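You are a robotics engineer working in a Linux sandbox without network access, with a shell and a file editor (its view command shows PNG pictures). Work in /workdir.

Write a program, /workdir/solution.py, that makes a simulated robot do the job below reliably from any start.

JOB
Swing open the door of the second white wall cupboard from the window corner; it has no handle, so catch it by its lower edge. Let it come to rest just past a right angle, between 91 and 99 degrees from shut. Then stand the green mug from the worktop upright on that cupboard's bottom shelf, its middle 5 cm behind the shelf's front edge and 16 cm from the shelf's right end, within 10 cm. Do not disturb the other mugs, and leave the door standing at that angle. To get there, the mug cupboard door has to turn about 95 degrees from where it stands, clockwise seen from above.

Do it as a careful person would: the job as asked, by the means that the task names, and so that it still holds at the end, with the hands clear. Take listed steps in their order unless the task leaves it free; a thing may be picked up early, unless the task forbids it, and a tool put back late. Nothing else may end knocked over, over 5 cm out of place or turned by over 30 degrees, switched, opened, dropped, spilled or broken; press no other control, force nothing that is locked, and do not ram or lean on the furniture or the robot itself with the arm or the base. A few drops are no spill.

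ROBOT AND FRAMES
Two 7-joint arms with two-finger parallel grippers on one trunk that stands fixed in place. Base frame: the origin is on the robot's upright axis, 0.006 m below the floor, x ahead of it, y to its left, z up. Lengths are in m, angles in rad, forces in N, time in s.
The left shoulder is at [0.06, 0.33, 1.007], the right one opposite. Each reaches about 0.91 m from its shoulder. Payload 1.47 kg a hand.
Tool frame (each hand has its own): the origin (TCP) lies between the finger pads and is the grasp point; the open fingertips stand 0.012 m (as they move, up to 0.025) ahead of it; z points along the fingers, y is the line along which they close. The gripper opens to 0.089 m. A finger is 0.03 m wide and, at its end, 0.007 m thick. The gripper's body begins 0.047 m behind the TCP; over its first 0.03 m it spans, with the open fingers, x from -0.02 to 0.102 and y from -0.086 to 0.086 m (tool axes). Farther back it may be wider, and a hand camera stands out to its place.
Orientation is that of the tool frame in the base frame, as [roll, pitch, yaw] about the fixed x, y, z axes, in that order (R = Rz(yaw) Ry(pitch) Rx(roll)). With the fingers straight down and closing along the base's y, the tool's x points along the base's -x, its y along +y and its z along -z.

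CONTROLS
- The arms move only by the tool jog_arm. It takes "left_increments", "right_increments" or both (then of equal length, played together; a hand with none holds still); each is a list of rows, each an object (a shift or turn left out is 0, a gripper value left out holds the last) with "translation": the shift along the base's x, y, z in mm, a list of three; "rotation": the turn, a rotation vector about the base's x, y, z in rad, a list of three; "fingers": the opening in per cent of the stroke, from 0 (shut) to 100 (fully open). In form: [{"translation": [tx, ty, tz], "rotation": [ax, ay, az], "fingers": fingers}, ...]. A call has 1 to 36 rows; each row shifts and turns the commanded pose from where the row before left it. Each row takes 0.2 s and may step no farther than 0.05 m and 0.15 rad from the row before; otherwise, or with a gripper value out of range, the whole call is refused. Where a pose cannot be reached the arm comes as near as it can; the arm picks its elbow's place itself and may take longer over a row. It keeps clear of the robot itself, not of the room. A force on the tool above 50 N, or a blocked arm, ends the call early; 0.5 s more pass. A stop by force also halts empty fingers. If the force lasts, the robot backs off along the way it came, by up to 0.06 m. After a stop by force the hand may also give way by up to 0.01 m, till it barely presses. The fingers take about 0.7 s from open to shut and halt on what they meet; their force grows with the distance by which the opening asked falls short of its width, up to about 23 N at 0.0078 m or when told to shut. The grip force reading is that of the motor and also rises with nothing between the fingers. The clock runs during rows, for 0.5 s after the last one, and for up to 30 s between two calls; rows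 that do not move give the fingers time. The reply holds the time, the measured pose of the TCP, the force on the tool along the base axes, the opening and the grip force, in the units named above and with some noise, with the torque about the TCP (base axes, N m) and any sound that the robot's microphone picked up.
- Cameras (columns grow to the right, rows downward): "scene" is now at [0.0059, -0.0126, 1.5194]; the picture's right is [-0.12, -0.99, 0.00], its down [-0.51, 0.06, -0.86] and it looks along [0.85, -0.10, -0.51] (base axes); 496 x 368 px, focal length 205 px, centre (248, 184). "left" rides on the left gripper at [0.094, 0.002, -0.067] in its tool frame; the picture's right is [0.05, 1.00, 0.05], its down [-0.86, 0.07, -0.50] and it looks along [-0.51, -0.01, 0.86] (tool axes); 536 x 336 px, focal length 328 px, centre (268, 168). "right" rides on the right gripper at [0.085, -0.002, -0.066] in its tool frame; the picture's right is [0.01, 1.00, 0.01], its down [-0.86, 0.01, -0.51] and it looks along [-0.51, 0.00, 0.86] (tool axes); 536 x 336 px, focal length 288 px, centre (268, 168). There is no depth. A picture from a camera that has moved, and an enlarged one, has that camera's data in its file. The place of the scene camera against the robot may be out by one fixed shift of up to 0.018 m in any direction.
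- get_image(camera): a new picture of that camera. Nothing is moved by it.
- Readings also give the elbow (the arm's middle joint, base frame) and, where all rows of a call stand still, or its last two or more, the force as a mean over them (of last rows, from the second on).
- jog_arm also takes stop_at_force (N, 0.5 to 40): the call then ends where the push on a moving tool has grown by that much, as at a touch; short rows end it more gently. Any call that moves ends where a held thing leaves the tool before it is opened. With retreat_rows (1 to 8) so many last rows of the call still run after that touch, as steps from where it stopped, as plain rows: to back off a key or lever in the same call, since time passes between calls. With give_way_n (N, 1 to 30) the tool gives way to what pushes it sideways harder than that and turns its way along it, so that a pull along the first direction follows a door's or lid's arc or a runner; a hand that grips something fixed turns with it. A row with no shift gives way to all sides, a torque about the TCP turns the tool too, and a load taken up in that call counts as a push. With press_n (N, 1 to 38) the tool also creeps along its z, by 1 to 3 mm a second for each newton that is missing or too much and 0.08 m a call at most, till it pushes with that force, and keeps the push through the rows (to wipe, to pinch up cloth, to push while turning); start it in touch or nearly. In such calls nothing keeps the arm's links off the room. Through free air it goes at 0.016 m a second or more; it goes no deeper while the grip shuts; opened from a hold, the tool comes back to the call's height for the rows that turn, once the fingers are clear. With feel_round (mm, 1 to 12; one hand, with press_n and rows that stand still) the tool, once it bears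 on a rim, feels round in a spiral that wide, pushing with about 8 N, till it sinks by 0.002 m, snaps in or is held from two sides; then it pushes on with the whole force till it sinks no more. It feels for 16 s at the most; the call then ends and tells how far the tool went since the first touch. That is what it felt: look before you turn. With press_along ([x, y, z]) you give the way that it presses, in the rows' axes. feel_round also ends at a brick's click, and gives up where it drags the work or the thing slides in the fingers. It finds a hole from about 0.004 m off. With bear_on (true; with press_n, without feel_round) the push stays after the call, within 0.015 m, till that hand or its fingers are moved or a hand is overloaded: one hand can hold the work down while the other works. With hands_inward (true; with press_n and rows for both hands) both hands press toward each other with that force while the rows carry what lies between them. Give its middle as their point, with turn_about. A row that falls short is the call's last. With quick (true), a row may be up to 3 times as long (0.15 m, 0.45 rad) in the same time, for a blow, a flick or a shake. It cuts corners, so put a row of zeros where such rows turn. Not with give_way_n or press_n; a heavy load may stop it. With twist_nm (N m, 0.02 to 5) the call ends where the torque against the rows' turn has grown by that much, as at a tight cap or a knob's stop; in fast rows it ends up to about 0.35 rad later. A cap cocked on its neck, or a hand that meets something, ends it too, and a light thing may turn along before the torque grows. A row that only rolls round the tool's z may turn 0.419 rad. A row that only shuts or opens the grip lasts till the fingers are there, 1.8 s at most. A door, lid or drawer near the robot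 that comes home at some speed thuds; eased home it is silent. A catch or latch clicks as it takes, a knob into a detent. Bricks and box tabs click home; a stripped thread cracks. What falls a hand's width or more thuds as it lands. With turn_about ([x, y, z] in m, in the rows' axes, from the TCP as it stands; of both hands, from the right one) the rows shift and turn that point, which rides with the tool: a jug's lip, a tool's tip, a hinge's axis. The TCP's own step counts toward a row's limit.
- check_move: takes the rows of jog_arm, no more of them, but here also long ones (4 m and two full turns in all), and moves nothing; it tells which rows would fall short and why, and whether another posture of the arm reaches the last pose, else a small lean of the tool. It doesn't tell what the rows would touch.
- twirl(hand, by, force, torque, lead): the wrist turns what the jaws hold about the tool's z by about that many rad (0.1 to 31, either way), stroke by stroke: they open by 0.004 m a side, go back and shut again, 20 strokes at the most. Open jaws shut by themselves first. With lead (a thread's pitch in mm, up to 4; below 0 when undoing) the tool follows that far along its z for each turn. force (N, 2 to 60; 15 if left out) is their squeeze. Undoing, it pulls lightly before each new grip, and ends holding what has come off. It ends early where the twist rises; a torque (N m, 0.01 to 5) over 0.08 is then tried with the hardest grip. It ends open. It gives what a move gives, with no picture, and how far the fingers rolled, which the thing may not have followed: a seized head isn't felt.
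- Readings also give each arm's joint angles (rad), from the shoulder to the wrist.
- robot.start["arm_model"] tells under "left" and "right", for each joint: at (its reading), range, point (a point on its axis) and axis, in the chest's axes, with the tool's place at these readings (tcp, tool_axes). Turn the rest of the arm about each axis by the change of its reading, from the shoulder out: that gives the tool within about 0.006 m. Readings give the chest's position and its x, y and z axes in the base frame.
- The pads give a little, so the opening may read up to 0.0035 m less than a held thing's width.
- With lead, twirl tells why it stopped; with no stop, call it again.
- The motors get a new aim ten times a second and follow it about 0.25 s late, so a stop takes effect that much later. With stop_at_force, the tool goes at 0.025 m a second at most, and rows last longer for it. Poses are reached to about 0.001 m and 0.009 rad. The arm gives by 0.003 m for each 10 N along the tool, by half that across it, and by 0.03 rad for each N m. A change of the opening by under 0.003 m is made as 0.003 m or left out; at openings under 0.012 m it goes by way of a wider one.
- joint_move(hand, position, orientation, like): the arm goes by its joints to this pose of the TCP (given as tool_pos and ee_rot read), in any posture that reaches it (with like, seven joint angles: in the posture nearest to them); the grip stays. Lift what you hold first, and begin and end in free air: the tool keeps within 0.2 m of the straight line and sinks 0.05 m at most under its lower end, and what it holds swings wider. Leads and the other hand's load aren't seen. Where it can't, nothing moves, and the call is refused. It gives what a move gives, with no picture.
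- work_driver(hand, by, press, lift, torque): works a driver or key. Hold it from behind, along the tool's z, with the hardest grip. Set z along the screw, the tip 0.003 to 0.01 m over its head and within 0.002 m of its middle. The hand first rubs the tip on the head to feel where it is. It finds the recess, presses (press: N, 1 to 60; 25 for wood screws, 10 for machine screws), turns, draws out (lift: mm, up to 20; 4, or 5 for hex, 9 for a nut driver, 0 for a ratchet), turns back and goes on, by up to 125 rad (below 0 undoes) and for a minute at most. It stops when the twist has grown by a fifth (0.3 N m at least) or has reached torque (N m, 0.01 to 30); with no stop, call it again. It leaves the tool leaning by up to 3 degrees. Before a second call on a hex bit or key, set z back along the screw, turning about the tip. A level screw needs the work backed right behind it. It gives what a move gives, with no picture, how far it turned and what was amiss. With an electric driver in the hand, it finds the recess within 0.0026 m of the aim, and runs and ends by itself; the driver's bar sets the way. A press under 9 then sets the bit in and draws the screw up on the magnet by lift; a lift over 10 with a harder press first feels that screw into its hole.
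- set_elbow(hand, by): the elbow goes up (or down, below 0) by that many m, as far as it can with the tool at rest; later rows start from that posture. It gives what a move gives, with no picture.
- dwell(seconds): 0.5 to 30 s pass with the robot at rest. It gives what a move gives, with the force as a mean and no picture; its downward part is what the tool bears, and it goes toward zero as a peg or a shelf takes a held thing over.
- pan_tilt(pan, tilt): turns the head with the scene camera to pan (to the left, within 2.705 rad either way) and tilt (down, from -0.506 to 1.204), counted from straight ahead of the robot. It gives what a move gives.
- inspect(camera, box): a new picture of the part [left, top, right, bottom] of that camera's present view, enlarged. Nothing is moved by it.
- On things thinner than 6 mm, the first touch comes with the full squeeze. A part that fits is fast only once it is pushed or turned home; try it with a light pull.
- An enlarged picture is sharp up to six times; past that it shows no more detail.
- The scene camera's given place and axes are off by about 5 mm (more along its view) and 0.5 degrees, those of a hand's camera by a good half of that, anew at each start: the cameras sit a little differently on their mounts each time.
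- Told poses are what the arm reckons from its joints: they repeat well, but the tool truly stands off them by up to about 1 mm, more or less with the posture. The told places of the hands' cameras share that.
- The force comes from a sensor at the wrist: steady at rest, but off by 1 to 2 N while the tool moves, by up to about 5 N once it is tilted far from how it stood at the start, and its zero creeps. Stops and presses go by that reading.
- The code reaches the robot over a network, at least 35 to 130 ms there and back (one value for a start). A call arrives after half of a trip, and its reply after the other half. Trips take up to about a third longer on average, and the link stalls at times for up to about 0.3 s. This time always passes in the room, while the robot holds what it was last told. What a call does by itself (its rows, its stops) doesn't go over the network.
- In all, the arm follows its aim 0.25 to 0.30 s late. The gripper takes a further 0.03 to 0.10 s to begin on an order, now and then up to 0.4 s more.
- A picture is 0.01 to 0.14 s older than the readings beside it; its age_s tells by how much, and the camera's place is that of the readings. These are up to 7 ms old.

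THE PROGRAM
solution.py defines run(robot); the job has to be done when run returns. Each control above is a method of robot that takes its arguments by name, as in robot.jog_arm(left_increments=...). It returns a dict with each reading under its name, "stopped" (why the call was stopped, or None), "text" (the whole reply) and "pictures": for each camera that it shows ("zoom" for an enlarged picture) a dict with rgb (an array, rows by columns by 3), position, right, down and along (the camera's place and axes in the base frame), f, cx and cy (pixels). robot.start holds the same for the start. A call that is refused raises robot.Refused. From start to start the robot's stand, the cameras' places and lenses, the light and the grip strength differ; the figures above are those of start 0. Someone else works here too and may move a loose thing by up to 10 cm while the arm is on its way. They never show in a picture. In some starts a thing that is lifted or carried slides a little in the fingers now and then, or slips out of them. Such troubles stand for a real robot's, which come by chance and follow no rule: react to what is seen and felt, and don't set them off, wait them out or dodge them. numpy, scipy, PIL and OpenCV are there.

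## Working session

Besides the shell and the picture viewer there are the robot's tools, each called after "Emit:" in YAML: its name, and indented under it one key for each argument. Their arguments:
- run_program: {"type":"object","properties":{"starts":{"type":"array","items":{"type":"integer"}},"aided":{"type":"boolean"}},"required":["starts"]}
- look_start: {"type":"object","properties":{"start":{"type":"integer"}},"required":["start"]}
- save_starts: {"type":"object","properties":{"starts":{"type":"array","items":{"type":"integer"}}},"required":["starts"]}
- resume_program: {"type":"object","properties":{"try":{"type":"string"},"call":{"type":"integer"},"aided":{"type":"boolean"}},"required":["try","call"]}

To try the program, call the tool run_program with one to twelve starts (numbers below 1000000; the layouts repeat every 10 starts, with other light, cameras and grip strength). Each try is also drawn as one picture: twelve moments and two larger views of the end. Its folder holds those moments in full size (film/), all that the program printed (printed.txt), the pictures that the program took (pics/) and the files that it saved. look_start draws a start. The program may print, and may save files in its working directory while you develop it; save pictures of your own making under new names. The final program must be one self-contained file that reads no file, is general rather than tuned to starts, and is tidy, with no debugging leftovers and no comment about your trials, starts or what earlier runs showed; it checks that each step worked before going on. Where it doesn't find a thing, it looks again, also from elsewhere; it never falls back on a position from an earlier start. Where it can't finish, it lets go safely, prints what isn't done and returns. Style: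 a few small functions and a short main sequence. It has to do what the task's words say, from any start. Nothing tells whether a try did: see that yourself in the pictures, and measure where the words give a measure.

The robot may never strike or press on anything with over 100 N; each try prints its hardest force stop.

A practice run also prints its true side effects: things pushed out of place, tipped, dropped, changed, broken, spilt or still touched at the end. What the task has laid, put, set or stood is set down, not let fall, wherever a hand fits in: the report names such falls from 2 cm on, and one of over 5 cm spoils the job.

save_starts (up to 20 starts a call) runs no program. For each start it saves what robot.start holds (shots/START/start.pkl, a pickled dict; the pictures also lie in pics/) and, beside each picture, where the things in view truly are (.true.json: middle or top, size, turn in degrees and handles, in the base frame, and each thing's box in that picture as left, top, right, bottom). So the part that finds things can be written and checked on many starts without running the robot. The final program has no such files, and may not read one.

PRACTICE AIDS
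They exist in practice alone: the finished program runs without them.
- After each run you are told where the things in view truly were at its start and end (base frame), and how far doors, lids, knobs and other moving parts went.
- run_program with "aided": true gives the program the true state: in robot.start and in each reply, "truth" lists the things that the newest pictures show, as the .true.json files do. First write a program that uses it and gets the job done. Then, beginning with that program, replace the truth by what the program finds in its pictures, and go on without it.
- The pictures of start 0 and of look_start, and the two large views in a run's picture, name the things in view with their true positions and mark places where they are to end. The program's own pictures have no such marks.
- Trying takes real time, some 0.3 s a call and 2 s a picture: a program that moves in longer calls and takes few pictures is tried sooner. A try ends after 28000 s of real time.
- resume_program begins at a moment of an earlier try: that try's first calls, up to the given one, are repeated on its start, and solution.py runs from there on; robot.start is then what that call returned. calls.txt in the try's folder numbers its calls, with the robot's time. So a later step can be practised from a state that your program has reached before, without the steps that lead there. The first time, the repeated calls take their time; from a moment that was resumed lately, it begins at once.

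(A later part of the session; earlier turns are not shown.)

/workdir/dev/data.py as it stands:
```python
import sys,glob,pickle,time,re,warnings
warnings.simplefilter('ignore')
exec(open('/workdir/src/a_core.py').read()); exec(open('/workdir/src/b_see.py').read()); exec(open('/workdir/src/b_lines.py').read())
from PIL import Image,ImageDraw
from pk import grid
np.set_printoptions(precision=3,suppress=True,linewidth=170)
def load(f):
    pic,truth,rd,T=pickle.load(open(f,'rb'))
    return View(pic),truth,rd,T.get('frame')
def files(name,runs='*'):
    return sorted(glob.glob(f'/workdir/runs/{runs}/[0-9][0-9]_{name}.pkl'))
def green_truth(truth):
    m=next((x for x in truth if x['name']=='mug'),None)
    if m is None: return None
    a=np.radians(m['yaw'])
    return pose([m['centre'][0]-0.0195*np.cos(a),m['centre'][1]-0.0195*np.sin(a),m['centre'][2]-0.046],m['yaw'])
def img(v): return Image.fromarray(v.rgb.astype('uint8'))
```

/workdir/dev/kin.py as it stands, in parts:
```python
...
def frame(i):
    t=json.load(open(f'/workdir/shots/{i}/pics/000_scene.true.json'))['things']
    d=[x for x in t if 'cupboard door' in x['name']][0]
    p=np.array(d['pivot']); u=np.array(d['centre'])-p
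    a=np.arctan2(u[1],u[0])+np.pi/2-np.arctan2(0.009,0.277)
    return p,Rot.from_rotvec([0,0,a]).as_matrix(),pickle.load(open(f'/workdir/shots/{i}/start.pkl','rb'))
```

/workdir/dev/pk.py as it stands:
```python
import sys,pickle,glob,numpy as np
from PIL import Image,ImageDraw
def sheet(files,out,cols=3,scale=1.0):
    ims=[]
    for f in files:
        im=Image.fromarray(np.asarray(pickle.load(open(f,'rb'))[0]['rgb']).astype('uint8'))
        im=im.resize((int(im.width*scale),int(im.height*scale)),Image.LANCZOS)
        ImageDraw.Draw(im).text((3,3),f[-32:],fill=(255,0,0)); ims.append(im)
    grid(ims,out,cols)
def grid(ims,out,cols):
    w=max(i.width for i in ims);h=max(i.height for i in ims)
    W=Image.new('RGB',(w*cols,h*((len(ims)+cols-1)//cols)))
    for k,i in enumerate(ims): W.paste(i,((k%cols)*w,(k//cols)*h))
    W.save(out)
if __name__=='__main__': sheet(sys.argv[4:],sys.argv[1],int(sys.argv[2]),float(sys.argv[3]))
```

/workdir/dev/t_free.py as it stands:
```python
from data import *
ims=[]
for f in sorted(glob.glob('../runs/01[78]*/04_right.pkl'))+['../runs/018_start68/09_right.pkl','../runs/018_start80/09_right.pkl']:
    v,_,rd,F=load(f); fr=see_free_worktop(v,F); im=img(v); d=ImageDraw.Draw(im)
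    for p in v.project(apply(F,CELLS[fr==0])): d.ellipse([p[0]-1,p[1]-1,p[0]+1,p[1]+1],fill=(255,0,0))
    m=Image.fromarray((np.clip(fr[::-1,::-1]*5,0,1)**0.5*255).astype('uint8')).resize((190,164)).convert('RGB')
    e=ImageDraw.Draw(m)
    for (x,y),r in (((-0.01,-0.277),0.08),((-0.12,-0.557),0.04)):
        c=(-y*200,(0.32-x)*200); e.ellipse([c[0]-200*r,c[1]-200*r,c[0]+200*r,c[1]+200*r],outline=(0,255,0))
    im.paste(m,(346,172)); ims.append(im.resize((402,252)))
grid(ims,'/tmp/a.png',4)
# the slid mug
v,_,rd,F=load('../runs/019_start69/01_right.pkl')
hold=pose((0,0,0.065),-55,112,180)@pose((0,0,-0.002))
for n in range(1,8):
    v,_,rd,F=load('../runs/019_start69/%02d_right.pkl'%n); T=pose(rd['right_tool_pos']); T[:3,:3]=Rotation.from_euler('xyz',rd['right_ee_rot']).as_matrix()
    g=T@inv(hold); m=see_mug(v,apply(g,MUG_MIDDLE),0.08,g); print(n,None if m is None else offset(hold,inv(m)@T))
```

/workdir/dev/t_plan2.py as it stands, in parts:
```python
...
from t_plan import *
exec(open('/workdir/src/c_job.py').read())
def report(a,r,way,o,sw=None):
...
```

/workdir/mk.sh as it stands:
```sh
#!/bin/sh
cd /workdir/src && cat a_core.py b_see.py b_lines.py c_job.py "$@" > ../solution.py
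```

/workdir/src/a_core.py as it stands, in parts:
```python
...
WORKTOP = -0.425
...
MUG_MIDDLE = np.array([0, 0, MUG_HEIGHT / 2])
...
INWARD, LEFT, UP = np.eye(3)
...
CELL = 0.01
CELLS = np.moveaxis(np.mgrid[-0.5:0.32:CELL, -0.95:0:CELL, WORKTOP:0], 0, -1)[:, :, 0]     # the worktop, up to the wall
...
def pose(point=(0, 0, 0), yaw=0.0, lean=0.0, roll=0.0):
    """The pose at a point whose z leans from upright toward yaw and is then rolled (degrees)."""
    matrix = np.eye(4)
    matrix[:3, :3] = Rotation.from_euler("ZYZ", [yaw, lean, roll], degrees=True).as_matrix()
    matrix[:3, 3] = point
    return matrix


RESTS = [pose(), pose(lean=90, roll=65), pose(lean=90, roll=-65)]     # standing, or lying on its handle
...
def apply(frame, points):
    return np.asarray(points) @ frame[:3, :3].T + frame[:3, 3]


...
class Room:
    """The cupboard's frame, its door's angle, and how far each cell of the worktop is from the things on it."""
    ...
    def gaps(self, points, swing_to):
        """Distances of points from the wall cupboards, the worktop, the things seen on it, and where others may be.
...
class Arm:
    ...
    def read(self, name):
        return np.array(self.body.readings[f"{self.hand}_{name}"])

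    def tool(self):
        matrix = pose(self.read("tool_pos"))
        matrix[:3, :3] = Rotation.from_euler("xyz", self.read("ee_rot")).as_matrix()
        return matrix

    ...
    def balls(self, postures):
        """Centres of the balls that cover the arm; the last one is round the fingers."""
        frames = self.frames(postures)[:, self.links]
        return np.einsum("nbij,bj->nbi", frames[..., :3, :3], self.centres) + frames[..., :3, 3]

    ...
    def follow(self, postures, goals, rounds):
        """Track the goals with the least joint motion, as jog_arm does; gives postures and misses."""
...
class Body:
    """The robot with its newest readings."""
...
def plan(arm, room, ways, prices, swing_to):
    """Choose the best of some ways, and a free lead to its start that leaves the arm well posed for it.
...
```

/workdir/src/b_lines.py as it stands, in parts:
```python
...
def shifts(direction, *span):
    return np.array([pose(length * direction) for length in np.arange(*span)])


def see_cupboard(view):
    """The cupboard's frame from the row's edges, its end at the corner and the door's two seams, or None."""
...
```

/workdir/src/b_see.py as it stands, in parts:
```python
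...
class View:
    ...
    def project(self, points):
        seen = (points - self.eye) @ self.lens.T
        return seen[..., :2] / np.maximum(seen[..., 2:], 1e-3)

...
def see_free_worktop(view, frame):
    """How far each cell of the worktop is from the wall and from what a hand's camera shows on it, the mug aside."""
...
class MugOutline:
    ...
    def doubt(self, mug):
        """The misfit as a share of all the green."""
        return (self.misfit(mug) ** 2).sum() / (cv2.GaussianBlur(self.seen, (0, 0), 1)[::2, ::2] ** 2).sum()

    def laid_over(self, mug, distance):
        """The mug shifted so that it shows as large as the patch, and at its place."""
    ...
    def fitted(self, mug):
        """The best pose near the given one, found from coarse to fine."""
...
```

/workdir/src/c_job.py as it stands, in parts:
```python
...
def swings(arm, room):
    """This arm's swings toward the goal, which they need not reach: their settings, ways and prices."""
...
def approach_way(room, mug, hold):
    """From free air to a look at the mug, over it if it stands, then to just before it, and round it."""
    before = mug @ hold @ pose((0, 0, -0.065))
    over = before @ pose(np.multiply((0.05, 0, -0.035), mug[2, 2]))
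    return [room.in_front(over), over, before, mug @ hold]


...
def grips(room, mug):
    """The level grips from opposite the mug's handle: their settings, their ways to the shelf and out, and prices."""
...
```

View /tmp/a.png

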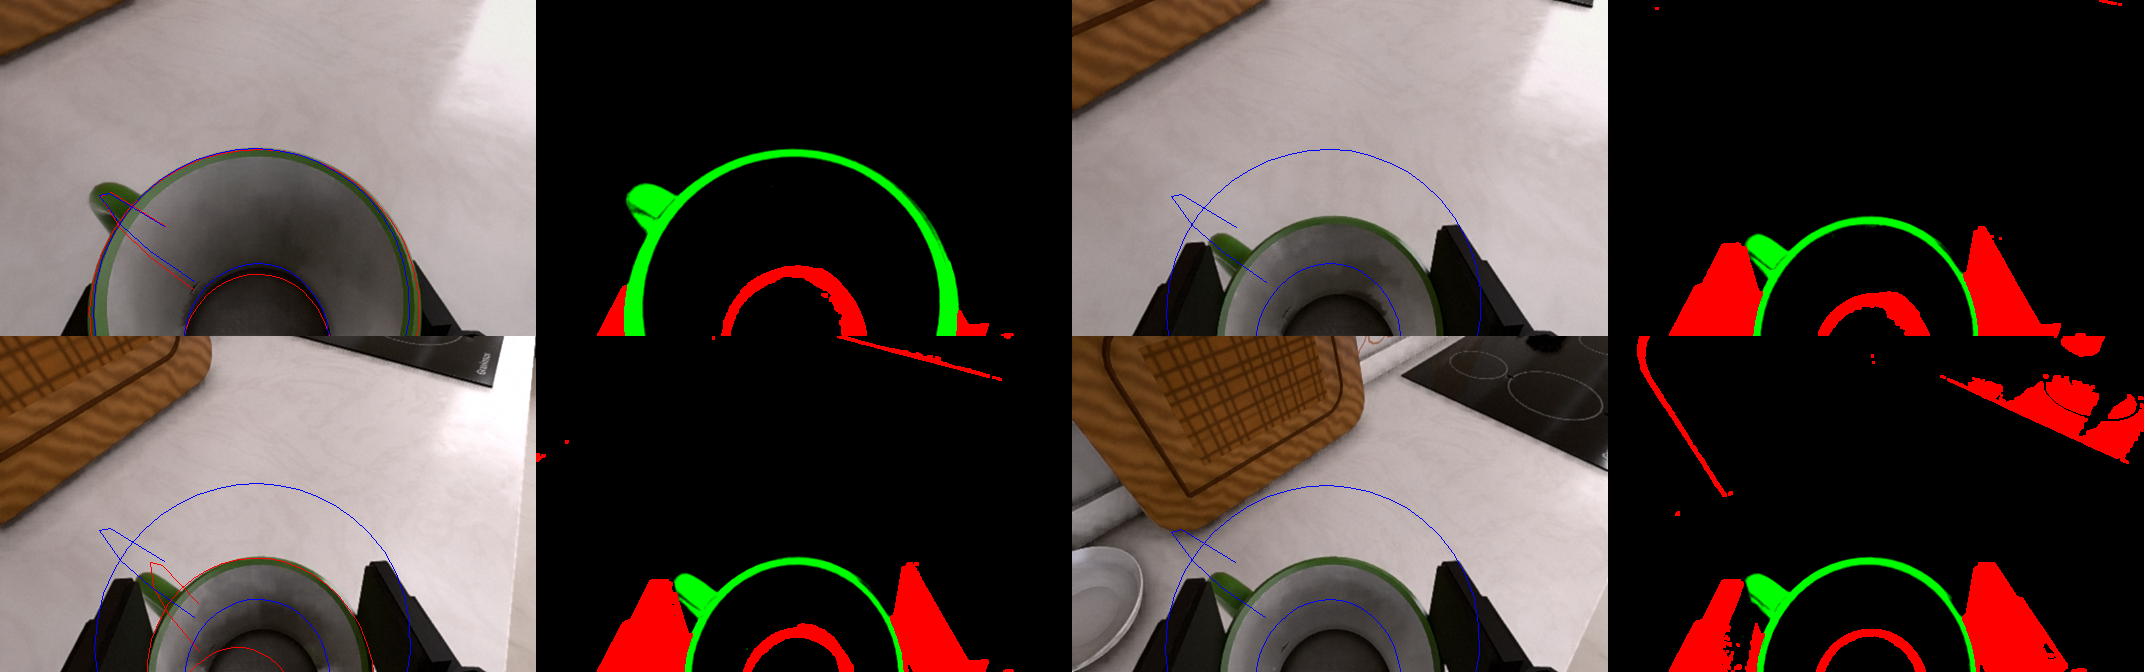

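```bash
cd /workdir; cat > dev/ed.py <<'E'
def sub(path, old, new):
    path='/workdir/src/'+{'A':'a_core.py','B':'b_see.py','L':'b_lines.py','C':'c_job.py','Z':'z_log.py'}[path]
    s=open(path).read(); assert s.count(old)==1,(path,old,s.count(old)); open(path,'w').write(s.replace(old,new))
E
cd dev; python3 - <<'E'
from ed import sub
sub('B',"""        for start in [] if guess is None else [guess, outline.laid_over(guess, distance)]:
            mugs.append(outline.fitted(start))
            doubts.append(outline.doubt(mugs[-1]) / 2)
""","""        if guess is not None:
            sunk = min(guess @ shifts(-UP, 0.01, 0.05, 0.003), key=outline.doubt)
            mugs += [outline.fitted(start) for start in (guess, sunk, outline.laid_over(guess, distance))]
            doubts += [outline.doubt(mug) / 2 for mug in mugs[-3:]]
""")
sub('B',"""    things[int(0.7 * len(things)):] = False     # the hand's own fingers
    taken = binary_opening(map_coordinates(things, view.project(apply(frame, CELLS)).T[::-1], order=0).T, np.ones((2, 2)))
""","""    things[int(0.6 * len(things)):] = False     # the hand's own fingers
    taken = map_coordinates(things, view.project(apply(frame, CELLS)).T[::-1], order=0).T
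    taken = binary_propagation(binary_erosion(taken, iterations=3), np.ones((3, 3)), taken)
""")
sub('A',"import binary_opening, distance","import binary_erosion, binary_propagation, distance")
sub('A',"-0.5:0.32:CELL","-0.25:0.32:CELL")
sub('C',"product((-25, 0, 25, 50), (110, 125))","product((0, 20, 40), (110, 120))")
E
python3 t_free.py; cat > t_plan4.py <<'E'
import os
os.environ['OMP_NUM_THREADS']='1';os.environ['OPENBLAS_NUM_THREADS']='1'
exec(open('data.py').read()); exec(open('../src/c_job.py').read())
class FR:
    def __init__(s,rd): s.start=rd
def at(f):
    v,_,rd,F=load(f); b=Body(FR(rd)); r=Room(F); r.door=94; r.free=see_free_worktop(v,F); return b,r
def trace(arm,room,lead,way,swing_to):
    q=arm.read('joint angles')[None]; G=[]
    for k,g in enumerate([*lead,*way]):
        q,e=arm.follow(q,g[None],5); c,w,t,u=room.gaps(arm.balls(q),swing_to if k>=len(lead) else room.door)
        w[:,0]=1
        if k>=len(lead): c[:,-1]=w[:,-1]=1
        G.append(np.array([c[0],w[0],t[0]])-arm.radii)
    G=np.array(G); return ' '.join('%s %3.0f@%d/b%d'%(n,1000*G[:,i].min(),G[:,i].min(1).argmin()-len(lead),G[:,i].min(0).argmin()) for i,n in enumerate(('cup','top','thing')))
FILES=['../runs/018_start%d/04_right.pkl'%s for s in (70,61,13,64,65,66,67,68,69)]+['../runs/017_start62/04_right.pkl']
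if __name__=='__main__':
  rng=np.random.default_rng(int(sys.argv[1])); mode=sys.argv[2]
  for rep in range(int(sys.argv[3])):
    for f in FILES:
        b,r=at(f); a=b.right; r.free=at(FILES[2])[1].free if 0 else at('../runs/018_start68/09_right.pkl')[1].free
        p=np.array([-0.12,-0.557,WORKTOP])
        if mode=='moved' or (mode=='lying' and rng.random()<0.4):
            t=rng.uniform(0,6.3); p+=rng.uniform(0.04,0.1)*np.array([np.cos(t),np.sin(t),0])
        mug=pose(p,rng.normal()*10*(mode=='moved')); yaw=0
        if mode=='lying':
            t=np.radians(rng.normal(-35,35)); yaw=np.degrees(t)+rng.normal()*30
            mug=pose(p+rng.uniform(0.05,0.11)*np.array([np.cos(t),np.sin(t),0])+[0,0,0.038],yaw)@RESTS[rng.integers(1,3)]@pose(-MUG_MIDDLE)
        t0=time.time(); S,W,P=grips(r,r.frame@mug); c,k,lead=plan(a,r,W,P,r.door); h=S[k][0]
        print(f[17:19],apply(mug,MUG_MIDDLE)[:2],'yaw %4.0f'%yaw,'cost %6.1f'%c,'turn %3.0f tilt %3.0f'%(np.degrees(np.arctan2(h[1,2],h[0,2])),-np.degrees(np.arcsin(h[2,2]))),S[k][1:],trace(a,r,lead,W[k],r.door),'%.1fs'%(time.time()-t0),flush=True)
E
(python3 t_plan4.py 0 plain 1; python3 t_plan4.py 0 moved 2) > /tmp/o0 2>&1 & python3 t_plan4.py 1 lying 3 > /tmp/o1 2>&1; wait; cat /tmp/o0 /tmp/o1
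```

```text
1 (array([ 0.002, -0.002, -0.003]), array([-0.064, -0.024,  0.022]))
2 (array([ 0.002, -0.002,  0.038]), array([-0.04 , -0.07 ,  0.101]))
3 (array([ 0.002, -0.002,  0.042]), array([-0.038, -0.045,  0.087]))
4 (array([ 0.002, -0.002,  0.042]), array([-0.038, -0.045,  0.09 ]))
5 (array([ 0.002, -0.002,  0.041]), array([-0.039, -0.047,  0.085]))
6 (array([ 0.003, -0.002,  0.042]), array([-0.041, -0.046,  0.083]))
7 (array([ 0.002, -0.002,  0.041]), array([-0.033, -0.049,  0.086]))
70 [-0.12  -0.557] yaw    0 cost   24.5 turn -40 tilt   5 (28, 0) cup  12@16/b14 top  29@3/b11 thing 107@9/b15 2.8s
61 [-0.12  -0.557] yaw    0 cost    5.4 turn -55 tilt  13 (0, 0) cup  30@16/b12 top  46@3/b11 thing  71@-2/b13 2.7s
13 [-0.12  -0.557] yaw    0 cost   15.1 turn -55 tilt   5 (15, 0) cup  29@14/b11 top  29@3/b11 thing  82@0/b13 2.7s
64 [-0.12  -0.557] yaw    0 cost    5.9 turn -55 tilt  13 (0, 0) cup  30@16/b12 top  46@3/b11 thing  80@-3/b13 2.7s
65 [-0.12  -0.557] yaw    0 cost    4.7 turn -55 tilt  13 (0, 0) cup  30@16/b12 top  46@3/b11 thing  76@-3/b13 2.7s
66 [-0.12  -0.557] yaw    0 cost    9.3 turn -55 tilt  13 (0, 0.04) cup  30@16/b12 top  46@3/b11 thing  83@1/b13 2.7s
67 [-0.12  -0.557] yaw    0 cost    5.0 turn -55 tilt  13 (0, 0) cup  30@16/b12 top  46@3/b11 thing  62@-6/b13 2.6s
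68 [-0.12  -0.557] yaw    0 cost    7.3 turn -55 tilt  13 (15, 0) cup  25@16/b12 top  46@3/b11 thing  71@-5/b13 2.6s
69 [-0.12  -0.557] yaw    0 cost    7.0 turn -55 tilt  13 (0, 0) cup  30@16/b12 top  46@3/b11 thing  82@8/b13 2.6s
62 [-0.12  -0.557] yaw    0 cost    7.5 turn -55 tilt  13 (0, 0) cup  30@16/b12 top  46@3/b11 thing  82@8/b13 2.5s
70 [-0.156 -0.6  ] yaw    0 cost   14.7 turn -20 tilt   5 (28, 0) cup  12@16/b14 top  29@3/b11 thing 125@9/b15 2.4s
61 [-0.032 -0.548] yaw    0 cost    6.6 turn -55 tilt  13 (0, 0) cup  30@16/b12 top  46@3/b11 thing  24@1/b13 2.5s
13 [-0.185 -0.61 ] yaw    0 cost    8.6 turn -20 tilt   5 (15, 0) cup  29@14/b11 top  29@3/b11 thing 123@9/b15 2.6s
64 [-0.038 -0.591] yaw    0 cost   16.9 turn -55 tilt  13 (0, 0) cup  30@16/b12 top  46@3/b11 thing  58@1/b13 2.6s
65 [-0.093 -0.589] yaw    0 cost    5.5 turn -40 tilt  13 (0, 0) cup  30@16/b12 top  46@3/b11 thing  93@9/b15 2.6s
66 [-0.079 -0.475] yaw    0 cost    9.6 turn -20 tilt  13 (0, 0.04) cup  30@16/b12 top  46@3/b11 thing  51@4/b13 2.7s
67 [-0.14  -0.495] yaw    0 cost    4.9 turn -40 tilt  13 (0, 0) cup  30@16/b12 top  46@3/b11 thing  73@8/b13 2.7s
68 [-0.063 -0.5  ] yaw    0 cost    5.5 turn -40 tilt  13 (0, 0) cup  30@16/b12 top  46@3/b11 thing  43@4/b13 2.7s
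69 [-0.167 -0.599] yaw    0 cost    7.0 turn -55 tilt  13 (0, 0) cup  30@16/b12 top  46@3/b11 thing  86@-4/b13 2.6s
62 [-0.039 -0.565] yaw    0 cost    9.8 turn -40 tilt  13 (15, 0) cup  25@16/b12 top  46@3/b11 thing  77@2/b13 2.5s
70 [-0.143 -0.616] yaw    0 cost   29.8 turn -55 tilt   5 (15, 0.04) cup   9@15/b14 top  29@3/b11 thing 118@0/b8 2.5s
61 [-0.132 -0.628] yaw    0 cost    6.0 turn -55 tilt  13 (0, 0) cup  30@16/b12 top  46@3/b11 thing 106@9/b15 2.6s
13 [-0.213 -0.549] yaw    0 cost    9.2 turn -40 tilt   5 (0, 0.04) cup  29@14/b11 top  29@3/b11 thing 118@9/b15 2.6s
64 [-0.167 -0.499] yaw    0 cost   10.9 turn -55 tilt   5 (15, 0) cup  29@14/b11 top  29@3/b11 thing  89@9/b15 2.6s
65 [-0.17  -0.591] yaw    0 cost    6.4 turn -55 tilt  13 (0, 0) cup  30@16/b12 top  46@3/b11 thing 101@9/b15 2.6s
66 [-0.078 -0.59 ] yaw    0 cost   23.8 turn -40 tilt   5 (15, 0.04) cup   9@15/b14 top  29@3/b11 thing 104@-3/b15 2.7s
67 [-0.042 -0.512] yaw    0 cost    5.7 turn -40 tilt  13 (0, 0) cup  30@16/b12 top  46@3/b11 thing  42@2/b13 2.7s
68 [-0.114 -0.465] yaw    0 cost    5.2 turn -20 tilt  13 (0, 0) cup  30@16/b12 top  46@3/b11 thing  71@8/b15 2.7s
69 [-0.145 -0.515] yaw    0 cost    7.7 turn -55 tilt  13 (15, 0) cup  25@16/b12 top  46@3/b11 thing  87@7/b13 2.6s
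62 [-0.104 -0.608] yaw    0 cost    7.7 turn -40 tilt  13 (0, 0) cup  30@16/b12 top  46@3/b11 thing  99@9/b15 2.4s
70 [-0.057 -0.584] yaw  -63 cost   29.1 turn  55 tilt   5 (28, 0) cup  12@16/b14 top  59@-1/b15 thing 108@9/b15 2.6s
61 [-0.032 -0.593] yaw  -13 cost   20.7 turn -55 tilt   5 (15, 0) cup  24@2/b9 top  59@-1/b15 thing 102@9/b15 2.6s
13 [-0.061 -0.607] yaw  -55 cost   20.9 turn  55 tilt   5 (15, 0) cup  21@2/b8 top  53@-17/b1 thing 105@9/b15 2.6s
64 [-0.072 -0.603] yaw  -44 cost   16.1 turn -55 tilt   5 (0, 0) cup  29@14/b11 top  59@-1/b15 thing  98@9/b15 2.6s
65 [-0.173 -0.62 ] yaw -187 cost   23.0 turn  55 tilt   5 (0, 0) cup  29@14/b11 top  29@3/b3 thing  85@9/b15 2.5s
66 [-0.026 -0.653] yaw  -85 cost   12.8 turn -55 tilt   5 (0, 0) cup  29@14/b11 top  59@-1/b15 thing 120@9/b15 2.6s
67 [-0.088 -0.6  ] yaw -102 cost   11.1 turn -55 tilt   5 (0, 0) cup  29@14/b11 top  59@-1/b15 thing 105@9/b15 2.6s
68 [-0.056 -0.606] yaw  -66 cost   20.6 turn  55 tilt   5 (0, 0) cup  23@2/b9 top  59@-1/b15 thing  96@9/b15 2.5s
69 [-0.065 -0.629] yaw  -35 cost   22.8 turn  55 tilt   5 (0, 0) cup  23@1/b9 top  38@-15/b1 thing 101@9/b15 2.5s
62 [-0.072 -0.703] yaw  -45 cost   25.1 turn  55 tilt   5 (15, 0) cup  24@2/b9 top  59@-1/b15 thing 139@9/b15 2.4s
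70 [-0.042 -0.608] yaw  -25 cost   23.2 turn -55 tilt   5 (28, 0) cup  12@16/b14 top  59@-1/b15 thing 118@9/b15 2.3s
61 [-0.107 -0.559] yaw  -85 cost   17.7 turn  55 tilt   5 (0, 0) cup  29@14/b11 top  59@-1/b15 thing  85@8/b13 2.4s
13 [-0.031 -0.571] yaw   -1 cost   20.7 turn -55 tilt   5 (15, 0) cup  24@2/b9 top  59@-1/b15 thing  93@9/b15 2.6s
64 [-0.059 -0.631] yaw  -27 cost   23.4 turn  55 tilt   5 (0, 0) cup  24@2/b9 top  59@-1/b15 thing 102@9/b15 2.6s
65 [-0.061 -0.653] yaw  -57 cost   16.0 turn -55 tilt   5 (15, 0) cup  29@14/b11 top  56@6/b3 thing 127@9/b15 2.5s
66 [-0.064 -0.53 ] yaw  -66 cost   20.3 turn  55 tilt   5 (15, 0) cup  23@2/b9 top  59@-1/b15 thing  85@8/b13 2.6s
67 [-0.033 -0.644] yaw   -9 cost   20.6 turn -55 tilt   5 (15, 0) cup  23@2/b9 top  59@-1/b15 thing 107@-25/b15 2.7s
68 [-0.118 -0.622] yaw  -35 cost   17.5 turn -55 tilt   5 (0, 0) cup  30@14/b11 top  59@-1/b15 thing 104@9/b15 2.7s
69 [-0.062 -0.513] yaw  -33 cost   18.9 turn -55 tilt   5 (15, 0) cup  29@14/b11 top  59@-1/b15 thing  93@9/b15 2.6s
62 [-0.052 -0.534] yaw  -27 cost   22.5 turn  55 tilt   5 (0, 0) cup  23@2/b9 top  59@-1/b15 thing  75@8/b13 2.6s
70 [-0.097 -0.62 ] yaw -108 cost   17.6 turn -55 tilt   5 (28, 0) cup  12@16/b14 top  59@-1/b15 thing 136@9/b15 2.5s
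61 [-0.129 -0.64 ] yaw  -31 cost   15.7 turn -55 tilt   5 (0, 0) cup  29@14/b11 top  59@-1/b15 thing 110@9/b15 2.5s
13 [-0.055 -0.602] yaw  -68 cost   20.1 turn  55 tilt   5 (15, 0) cup  21@2/b8 top  59@-1/b15 thing 106@9/b15 2.6s
64 [-0.164 -0.601] yaw  -30 cost   16.3 turn -55 tilt   5 (15, 0) cup  29@14/b11 top  59@-1/b15 thing 107@9/b15 2.6s
65 [-0.088 -0.604] yaw  -87 cost   19.3 turn  55 tilt  13 (15, 0) cup  25@16/b12 top  58@-1/b15 thing 110@9/b15 2.6s
66 [-0.086 -0.567] yaw  -94 cost   16.7 turn  55 tilt   5 (15, 0) cup  29@14/b11 top  59@-1/b15 thing  98@9/b15 2.6s
67 [-0.062 -0.646] yaw  -50 cost   23.3 turn  55 tilt   5 (0, 0) cup  23@1/b9 top  59@-1/b15 thing 109@9/b15 2.7s
68 [-0.079 -0.617] yaw  -60 cost   13.9 turn -55 tilt   5 (15, 0) cup  30@14/b11 top  59@-1/b15 thing 114@9/b15 2.6s
69 [-0.067 -0.568] yaw  -23 cost   22.3 turn  55 tilt   5 (15, 0) cup  23@2/b8 top  41@-15/b1 thing  93@9/b15 2.6s
62 [-0.05  -0.501] yaw   92 cost  173.0 turn -55 tilt -10 (0, 0) cup  -2@14/b11 top  58@-1/b15 thing  22@4/b12 2.6s
```

View /tmp/a.png

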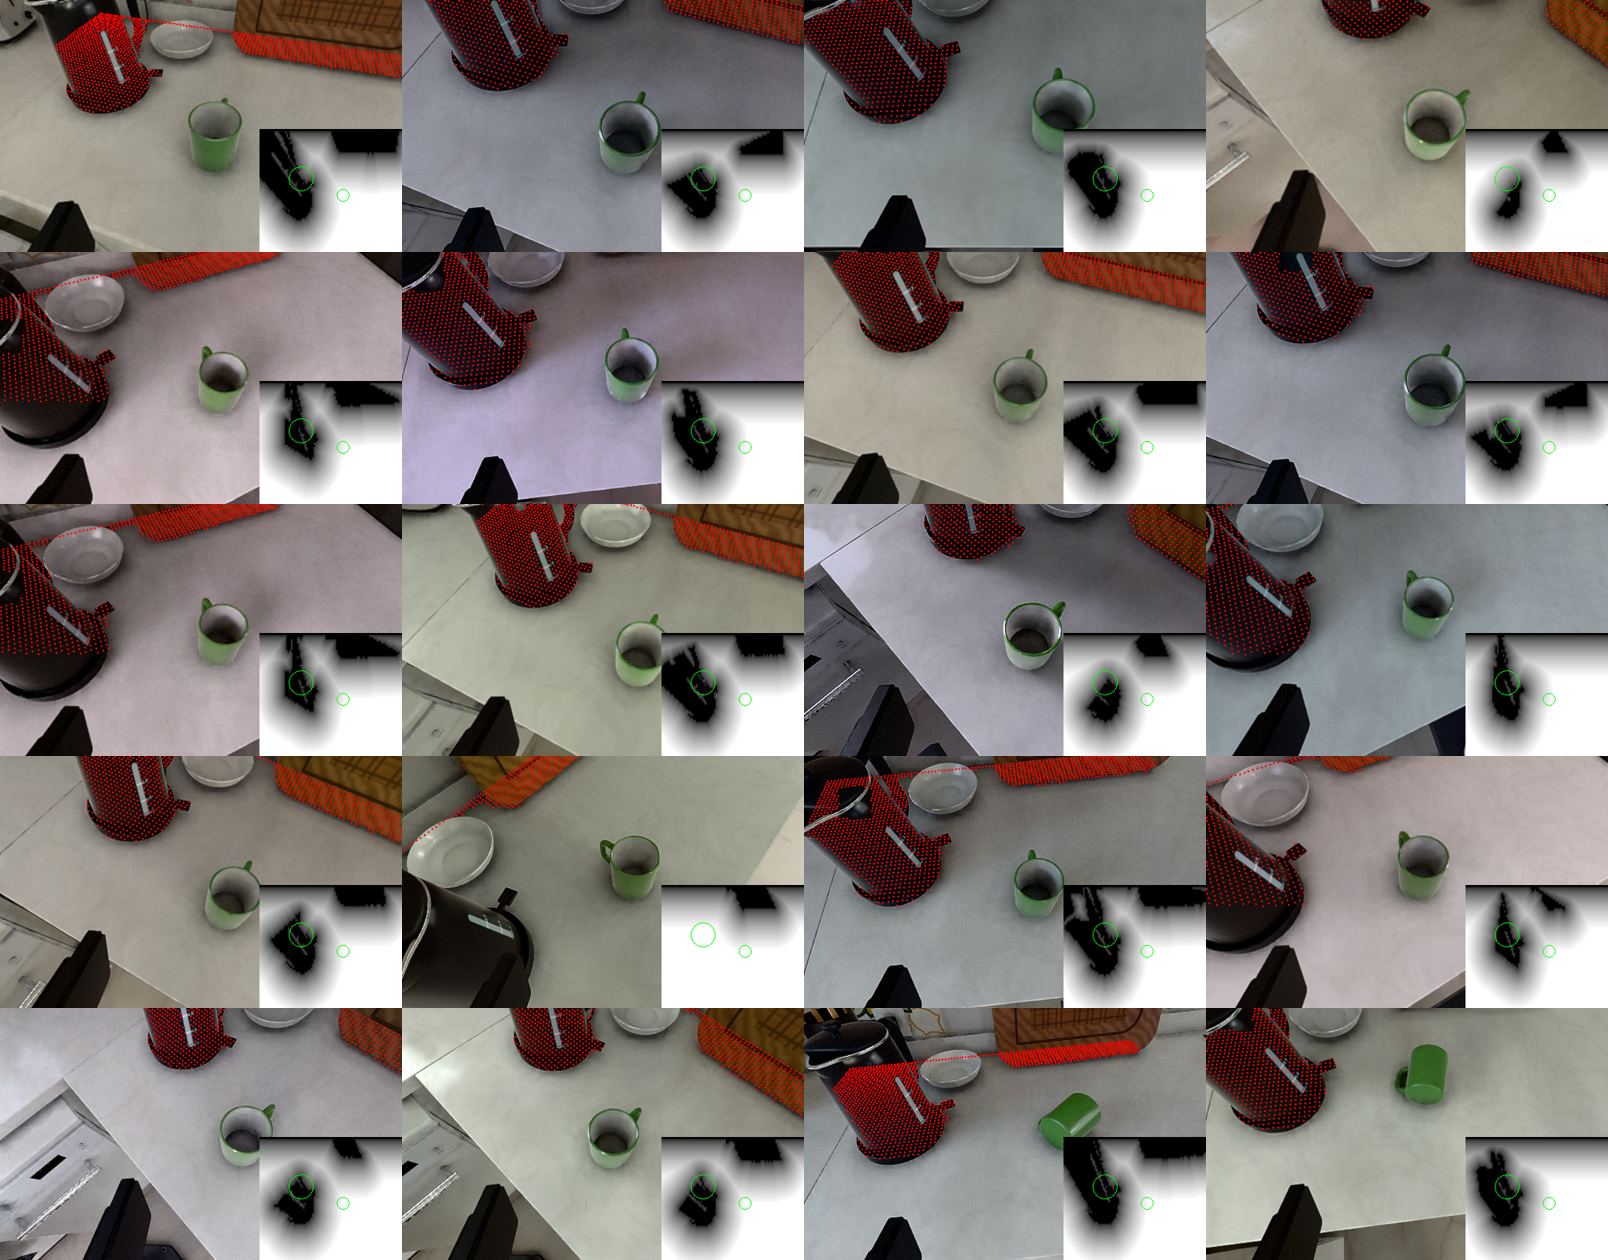

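```bash
cd /workdir/dev; python3 - <<'E'
from ed import sub
sub('C',"(-10, 5, 13, 22)","(5, 13, 22)")
sub('C',"*places[1:-1] @ hold, *approach_way(room, places[-1], hold)[::-1]]","*places[1:] @ hold, *approach_way(room, places[-1], hold)[2::-2]]")
sub('C',"arm.tool() @ inv(hold), hold)[::-1], 0.02)","arm.tool() @ inv(hold), hold)[2::-2], 0.02)")
E
cat > t_plan5.py <<'E'
from t_plan4 import *
for f in FILES+['../runs/018_start10/04_right.pkl','../runs/018_start80/04_right.pkl']:
    v,_,rd,_=load(f.replace('04_right','01_scene')); F=load(f)[3]
    b=Body(FR(rd)); r=Room(see_cupboard(v)); a=b.right
    S,W,P=swings(a,r); c,k,lead=plan(a,r,W,P,95)
    print(f[17:19],'%.1f'%c,np.round(S[k],2),trace(a,r,lead,W[k],95))
E
python3 t_plan5.py & python3 t_plan4.py 0 plain 1 > /tmp/o0; wait; cat /tmp/o0
```

```text
70 13.8 [ 95.     0.48  60.   103.53] cup  21@4/b13 top 131@16/b9 thing 940@-25/b1
61 11.2 [ 95.     0.37  60.   104.43] cup  21@9/b14 top 131@16/b9 thing 940@-25/b1
13 12.0 [ 95.     0.48  60.   104.28] cup  21@4/b13 top 131@16/b9 thing 940@-25/b1
64 11.0 [ 95.     0.48  60.   117.27] cup  21@3/b13 top 131@16/b9 thing 940@-25/b1
65 12.4 [ 95.     0.37  60.   110.9 ] cup  21@9/b14 top 107@7/b1 thing 940@-25/b1
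66 10.6 [ 95.     0.48  60.   104.87] cup  21@3/b13 top 131@16/b9 thing 940@-25/b1
67 11.0 [ 95.     0.37  60.   104.49] cup  21@9/b14 top 131@16/b9 thing 940@-25/b1
68 11.4 [ 95.     0.37  60.   109.04] cup  21@3/b13 top 131@16/b9 thing 940@-25/b1
69 12.4 [ 95.     0.37  60.   107.87] cup  21@9/b14 top 131@16/b9 thing 940@-25/b1
62 11.0 [ 95.     0.48  60.   116.81] cup  21@3/b13 top 131@16/b9 thing 940@-25/b1
10 12.9 [ 95.     0.48  60.   102.9 ] cup  21@4/b13 top 131@16/b9 thing 940@-25/b1
80 15.3 [ 93.5    0.43  60.   104.83] cup  21@9/b14 top 131@16/b9 thing 940@-25/b1
70 [-0.12  -0.557] yaw    0 cost   21.5 turn -40 tilt   5 (28, 0) cup  14@15/b14 top  29@3/b11 thing 107@9/b15 2.4s
61 [-0.12  -0.557] yaw    0 cost    3.2 turn -55 tilt  22 (0, 0) cup  42@12/b12 top  63@3/b14 thing  82@8/b13 2.3s
13 [-0.12  -0.557] yaw    0 cost   12.1 turn -40 tilt  13 (28, 0) cup  15@15/b14 top  46@3/b11 thing 101@-4/b15 2.3s
64 [-0.12  -0.557] yaw    0 cost    6.2 turn -40 tilt  22 (0, 0) cup  42@12/b12 top  63@3/b14 thing  52@-4/b15 2.2s
65 [-0.12  -0.557] yaw    0 cost    3.1 turn -55 tilt  22 (0, 0) cup  42@12/b12 top  63@3/b14 thing  82@8/b13 2.2s
66 [-0.12  -0.557] yaw    0 cost    6.4 turn -55 tilt  13 (15, 0) cup  38@15/b14 top  46@3/b11 thing  83@-1/b13 2.2s
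67 [-0.12  -0.557] yaw    0 cost    3.2 turn -55 tilt  22 (0, 0) cup  42@12/b12 top  63@3/b13 thing  82@8/b13 2.3s
68 [-0.12  -0.557] yaw    0 cost    3.8 turn -40 tilt  22 (0, 0) cup  42@12/b12 top  63@3/b13 thing  90@9/b15 2.2s
69 [-0.12  -0.557] yaw    0 cost    3.4 turn -55 tilt  22 (0, 0) cup  42@12/b12 top  63@3/b14 thing  82@8/b13 2.2s
62 [-0.12  -0.557] yaw    0 cost    4.2 turn -40 tilt  22 (0, 0) cup  42@12/b12 top  63@3/b13 thing  90@9/b15 2.1s
```

```bash
cd /workdir; printf 'def run(robot):\n    robot.dwell(seconds=1)\n' > solution.py
```

```text
(no output)
```

Emit:
resume_program:
  try: "018_start10"
  call: 1

```text
start 10: the program ran to its end; ended at 3 s after 1 calls; force stops 0; side effects: none; picture: runs/022_start10/film.png
truly, at the start (base frame, m): mug cupboard door middle [0.828, -0.242, 1.796], turned to 0.0 degrees (shut 0.0, open 100.0); mug middle [0.565, -0.387, 0.962], turned -40.0 degrees
truly, at the end (base frame, m): mug cupboard door middle [0.828, -0.242, 1.796], turned to 0.0 degrees (shut 0.0, open 100.0); mug middle [0.565, -0.387, 0.962], turned -40.0 degrees
truly, parts that move: mug cupboard door turns from 0 (shut) to 100 (open) degrees: 0 at the start, 0 to 0 on the way, 0 at the end
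```

```bash
cd /workdir; ./mk.sh z_log.py; python3 -m pyflakes solution.py 2>&1 | head; wc -l solution.py
```

```text
python3.13: No module named pyflakes
802 solution.py
```

```bash
cd /workdir; cat > solution.py <<'E'
from PIL import Image
import numpy as np
def run(robot):
    for _ in range(4): robot.dwell(seconds=30)
    ims=[]
    for pan in (-2.6,-1.8,-0.9,0,1.0,2.2):
        robot.pan_tilt(pan=pan,tilt=1.2)
        r=robot.get_image(camera='scene'); ims.append(np.asarray(r['pictures']['scene']['rgb'],'uint8'))
        print(pan,[t for t in r.get('truth',[]) if 'towel' in t['name']])
    Image.fromarray(np.vstack([np.hstack(ims[:3]),np.hstack(ims[3:])])).save('round.png')
E
```

```text
(no output)
```

Emit:
resume_program:
  try: "018_start10"
  call: 1
  aided: true

```text
start 10: the program ran to its end; ended at 136 s after 16 calls; force stops 0; side effects: none; picture: runs/023_start10/film.png
truly, at the start (base frame, m): mug cupboard door middle [0.828, -0.242, 1.796], turned to 0.0 degrees (shut 0.0, open 100.0); mug middle [0.565, -0.387, 0.962], turned -40.0 degrees
truly, at the end (base frame, m): mug middle [0.565, -0.387, 0.962], turned -40.0 degrees
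truly, parts that move: mug cupboard door turns from 0 (shut) to 100 (open) degrees: 0 at the start, 0 to 0 on the way, 0 at the end
-2.6 []
-1.8 []
-0.9 []
0 []
1.0 []
2.2 []
```

```bash
cd /workdir; ./mk.sh z_log.py; cp runs/023_start10/round.png /tmp/a.png
```

```text
(no output)
```

View /tmp/a.png

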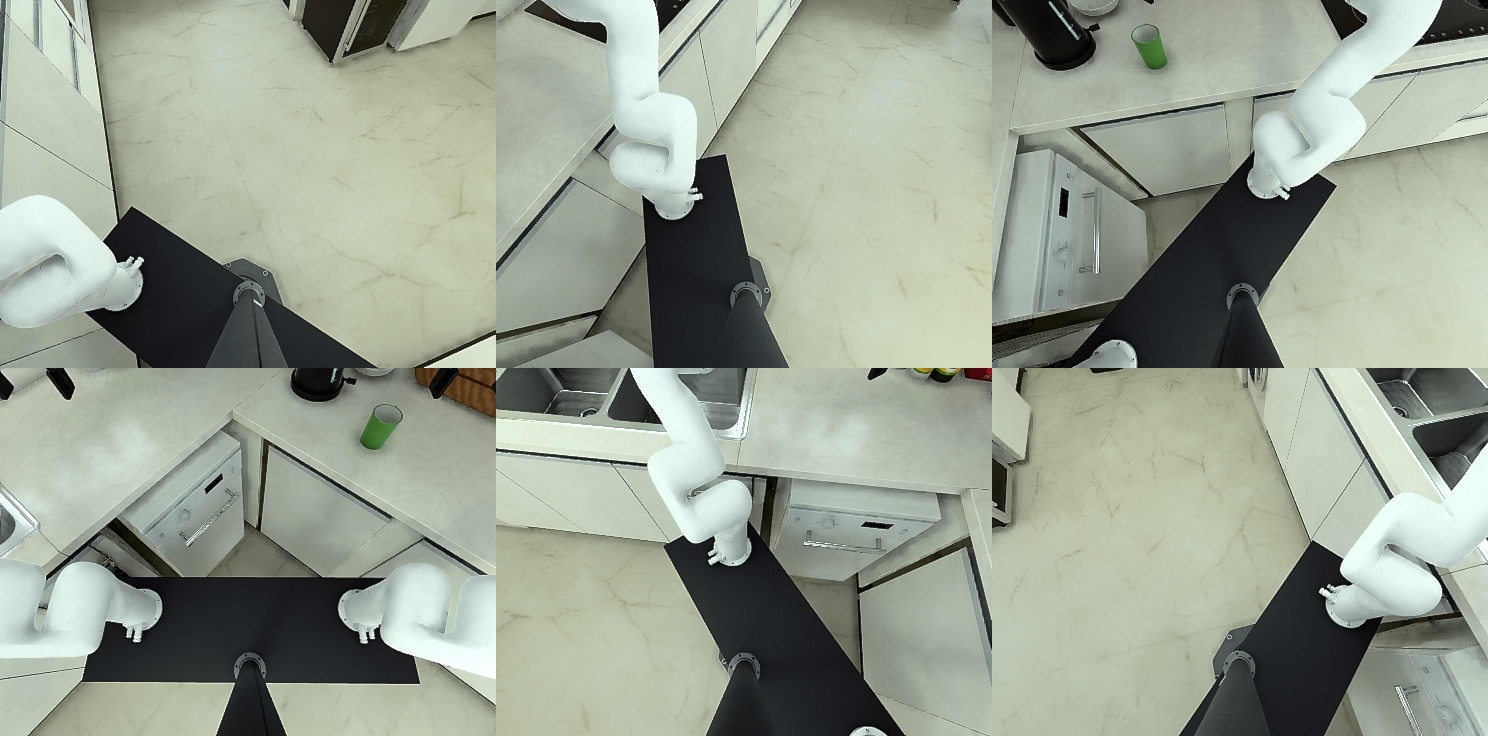

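```bash
cd /workdir/dev; python3 - <<'E'
from data import *
np.set_printoptions(precision=4)
for r in ('018_start10','018_start80','018_start70','017_start10'):
    print(r)
    for f in sorted(glob.glob(f'../runs/{r}/*.pkl')):
        rd=pickle.load(open(f,'rb'))[2]; print('  ',f[-12:],rd['time'],rd['chest position'],rd['chest axes'][0],rd['left_joint angles'],rd['left_wrist_force'])
E
cat ../runs/018_start10/calls.txt | tr '\n' ';'
```

```text
018_start10
   01_scene.pkl 1.5 [-0.0, 0.0001, 1.0069] [1.0, 0.0, 0.0] [1.564, -0.915, -0.569, 1.689, -0.559, 2.203, -2.306] [-0.1, 0.1, 0.0]
   02_right.pkl 22.2 [-0.0, 0.0001, 1.0069] [1.0, 0.0, 0.0] [1.562, -0.913, -0.569, 1.689, -0.559, 2.203, -2.306] [0.3, -0.5, -0.2]
   03_scene.pkl 62.1 [-0.0, 0.0001, 1.0069] [1.0, 0.0, 0.0] [1.562, -0.913, -0.569, 1.689, -0.559, 2.203, -2.306] [0.1, 0.1, -0.1]
   04_right.pkl 74.5 [-0.0001, 0.0001, 1.0069] [1.0, 0.0, 0.0001] [1.562, -0.913, -0.569, 1.689, -0.559, 2.203, -2.306] [-0.1, -0.4, 0.0]
   05_right.pkl 96.5 [-0.0, 0.0001, 1.0069] [1.0, 0.0, 0.0] [1.56, -0.913, -0.569, 1.689, -0.559, 2.201, -2.307] [0.0, -0.5, 0.0]
   06_right.pkl 100.1 [-0.0, 0.0001, 1.0069] [1.0, 0.0, 0.0] [1.56, -0.913, -0.569, 1.689, -0.559, 2.201, -2.307] [-0.2, -0.3, 0.1]
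   07_right.pkl 103.8 [-0.0, 0.0001, 1.0069] [1.0, 0.0, 0.0] [1.56, -0.913, -0.569, 1.689, -0.559, 2.201, -2.307] [0.1, -0.3, 0.0]
   08_right.pkl 111.7 [0.0001, 0.0001, 1.0069] [1.0, 0.0, -0.0001] [1.56, -0.913, -0.569, 1.689, -0.559, 2.201, -2.307] [0.2, -0.4, 0.0]
   09_right.pkl 128.8 [-0.0001, 0.0001, 1.0069] [1.0, 0.0, 0.0] [1.56, -0.913, -0.569, 1.689, -0.557, 2.201, -2.307] [-0.3, -0.4, -0.1]
   10_scene.pkl 130.4 [-0.0, 0.0001, 1.0069] [1.0, 0.0, 0.0] [1.56, -0.913, -0.569, 1.689, -0.557, 2.201, -2.307] [-0.1, -0.3, -0.1]
018_start80
   01_scene.pkl 1.5 [-0.0001, 0.0001, 1.0071] [1.0, 0.0, 0.0] [1.562, -0.913, -0.569, 1.688, -0.559, 2.204, -2.306] [0.0, -0.1, -0.1]
   02_right.pkl 22.6 [-0.0001, 0.0001, 1.0071] [1.0, 0.0, 0.0] [1.562, -0.913, -0.569, 1.688, -0.559, 2.203, -2.306] [-0.1, 0.0, -0.4]
   03_scene.pkl 60.0 [-0.0001, 0.0001, 1.0071] [1.0, 0.0, 0.0] [1.562, -0.913, -0.569, 1.688, -0.557, 2.203, -2.306] [0.1, -0.2, 0.1]
   04_right.pkl 70.3 [-0.0001, 0.0001, 1.0071] [1.0, 0.0, 0.0] [1.56, -0.913, -0.571, 1.688, -0.557, 2.203, -2.306] [-0.1, -0.2, 0.0]
   05_right.pkl 83.4 [-0.0001, 0.0001, 1.0071] [1.0, 0.0, 0.0] [1.56, -0.913, -0.569, 1.688, -0.557, 2.203, -2.306] [0.0, 0.0, -0.4]
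   06_right.pkl 87.5 [-0.0001, 0.0001, 1.0071] [1.0, 0.0, 0.0] [1.56, -0.913, -0.569, 1.688, -0.557, 2.203, -2.306] [0.0, 0.1, -0.1]
   07_right.pkl 91.2 [-0.0001, 0.0001, 1.0071] [1.0, 0.0, 0.0] [1.56, -0.913, -0.569, 1.688, -0.557, 2.203, -2.306] [-0.1, 0.2, -0.2]
   08_right.pkl 96.9 [-0.0001, 0.0001, 1.0071] [1.0, 0.0, 0.0] [1.56, -0.913, -0.569, 1.688, -0.557, 2.203, -2.307] [-0.1, 0.1, 0.0]
   09_right.pkl 107.3 [-0.0001, 0.0001, 1.0071] [1.0, 0.0, 0.0] [1.56, -0.913, -0.569, 1.688, -0.557, 2.203, -2.307] [-0.3, 0.3, 0.0]
018_start70
   01_scene.pkl 1.4 [0.0, 0.0001, 1.0071] [1.0, 0.0, 0.0] [1.562, -0.915, -0.569, 1.688, -0.559, 2.204, -2.306] [-0.1, 0.0, 0.1]
   02_right.pkl 22.6 [0.0, 0.0001, 1.0071] [1.0, 0.0, 0.0] [1.562, -0.915, -0.569, 1.688, -0.559, 2.203, -2.306] [-0.5, 0.3, -0.4]
   03_scene.pkl 61.7 [0.0, 0.0001, 1.0071] [1.0, 0.0, 0.0] [1.562, -0.913, -0.569, 1.688, -0.559, 2.203, -2.306] [-0.5, 0.1, 0.1]
   04_right.pkl 73.0 [0.0, 0.0002, 1.0071] [1.0, -0.0001, 0.0] [1.56, -0.913, -0.571, 1.688, -0.559, 2.203, -2.306] [-0.8, 0.3, 0.0]
   05_right.pkl 85.5 [0.0, 0.0001, 1.0071] [1.0, 0.0, 0.0] [1.56, -0.913, -0.569, 1.688, -0.559, 2.203, -2.306] [-0.3, 0.1, 0.0]
   06_right.pkl 98.1 [0.0, 0.0001, 1.0071] [1.0, 0.0, 0.0] [1.56, -0.913, -0.569, 1.688, -0.557, 2.203, -2.306] [-0.3, 0.3, -0.2]
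   07_right.pkl 102.1 [0.0, 0.0001, 1.0071] [1.0, 0.0, 0.0] [1.56, -0.913, -0.569, 1.688, -0.559, 2.203, -2.307] [-0.3, 0.3, -0.4]
   08_right.pkl 105.8 [0.0, 0.0001, 1.0071] [1.0, 0.0, 0.0] [1.56, -0.913, -0.569, 1.688, -0.557, 2.203, -2.307] [-0.4, 0.3, -0.2]
   09_right.pkl 114.0 [0.0001, 0.0001, 1.0071] [1.0, 0.0, -0.0001] [1.56, -0.913, -0.569, 1.688, -0.559, 2.203, -2.307] [-0.6, 0.5, -0.3]
   10_right.pkl 131.1 [-0.0001, 0.0001, 1.0071] [1.0, -0.0001, 0.0001] [1.56, -0.913, -0.569, 1.688, -0.557, 2.203, -2.307] [-0.1, 0.1, -0.3]
   11_scene.pkl 132.6 [0.0, 0.0001, 1.0071] [1.0, 0.0, 0.0] [1.56, -0.913, -0.569, 1.688, -0.557, 2.203, -2.307] [0.0, 0.2, -0.1]
017_start10
   01_scene.pkl 1.5 [-0.0, 0.0001, 1.0069] [1.0, 0.0, 0.0] [1.564, -0.915, -0.569, 1.689, -0.559, 2.203, -2.306] [-0.1, 0.1, -0.1]
   02_right.pkl 18.5 [-0.0, 0.0001, 1.0069] [1.0, 0.0, 0.0] [1.562, -0.913, -0.569, 1.689, -0.559, 2.203, -2.306] [0.1, -0.1, -0.3]
   03_scene.pkl 55.8 [-0.0, 0.0001, 1.0069] [1.0, 0.0, 0.0] [1.562, -0.913, -0.569, 1.689, -0.559, 2.203, -2.306] [0.2, -0.4, 0.0]
   04_right.pkl 63.8 [-0.0, 0.0002, 1.0069] [1.0, -0.0001, 0.0] [1.562, -0.913, -0.569, 1.689, -0.559, 2.203, -2.306] [0.2, -0.2, 0.2]
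1 1.5 s pan_tilt;2 1.6 s get_image;3 7.1 s jog_arm;4 11.6 s jog_arm;5 14.3 s jog_arm;6 16.9 s jog_arm;7 19.5 s jog_arm;8 22.2 s jog_arm;9 22.3 s get_image;10 31.8 s jog_arm;11 39.4 s jog_arm;12 41.2 s jog_arm;13 49.1 s jog_arm;14 53.4 s jog_arm;15 58.4 s jog_arm;16 60.8 s jog_arm;17 62.1 s pan_tilt;18 62.2 s get_image;19 63.8 s jog_arm;20 67.7 s jog_arm;21 69.3 s jog_arm;22 71.1 s jog_arm;23 72.9 s jog_arm;24 74.5 s jog_arm;25 74.6 s get_image;26 80.8 s jog_arm;27 84.1 s jog_arm;28 87.7 s jog_arm;29 92.1 s jog_arm;30 96.5 s jog_arm;31 96.6 s get_image;32 100.1 s jog_arm;33 100.2 s get_image;34 103.8 s jog_arm;35 103.9 s get_image;36 105.9 s jog_arm;37 111.7 s jog_arm;38 111.8 s get_image;39 121.2 s jog_arm;40 125.4 s jog_arm;41 126.4 s jog_arm;42 128.8 s jog_arm;43 128.8 s get_image;44 130.4 s pan_tilt;45 130.5 s get_image;
```

```bash
cd /workdir; printf 'def run(robot):\n    robot.dwell(seconds=1)\n' > solution.py
```

```text
(no output)
```

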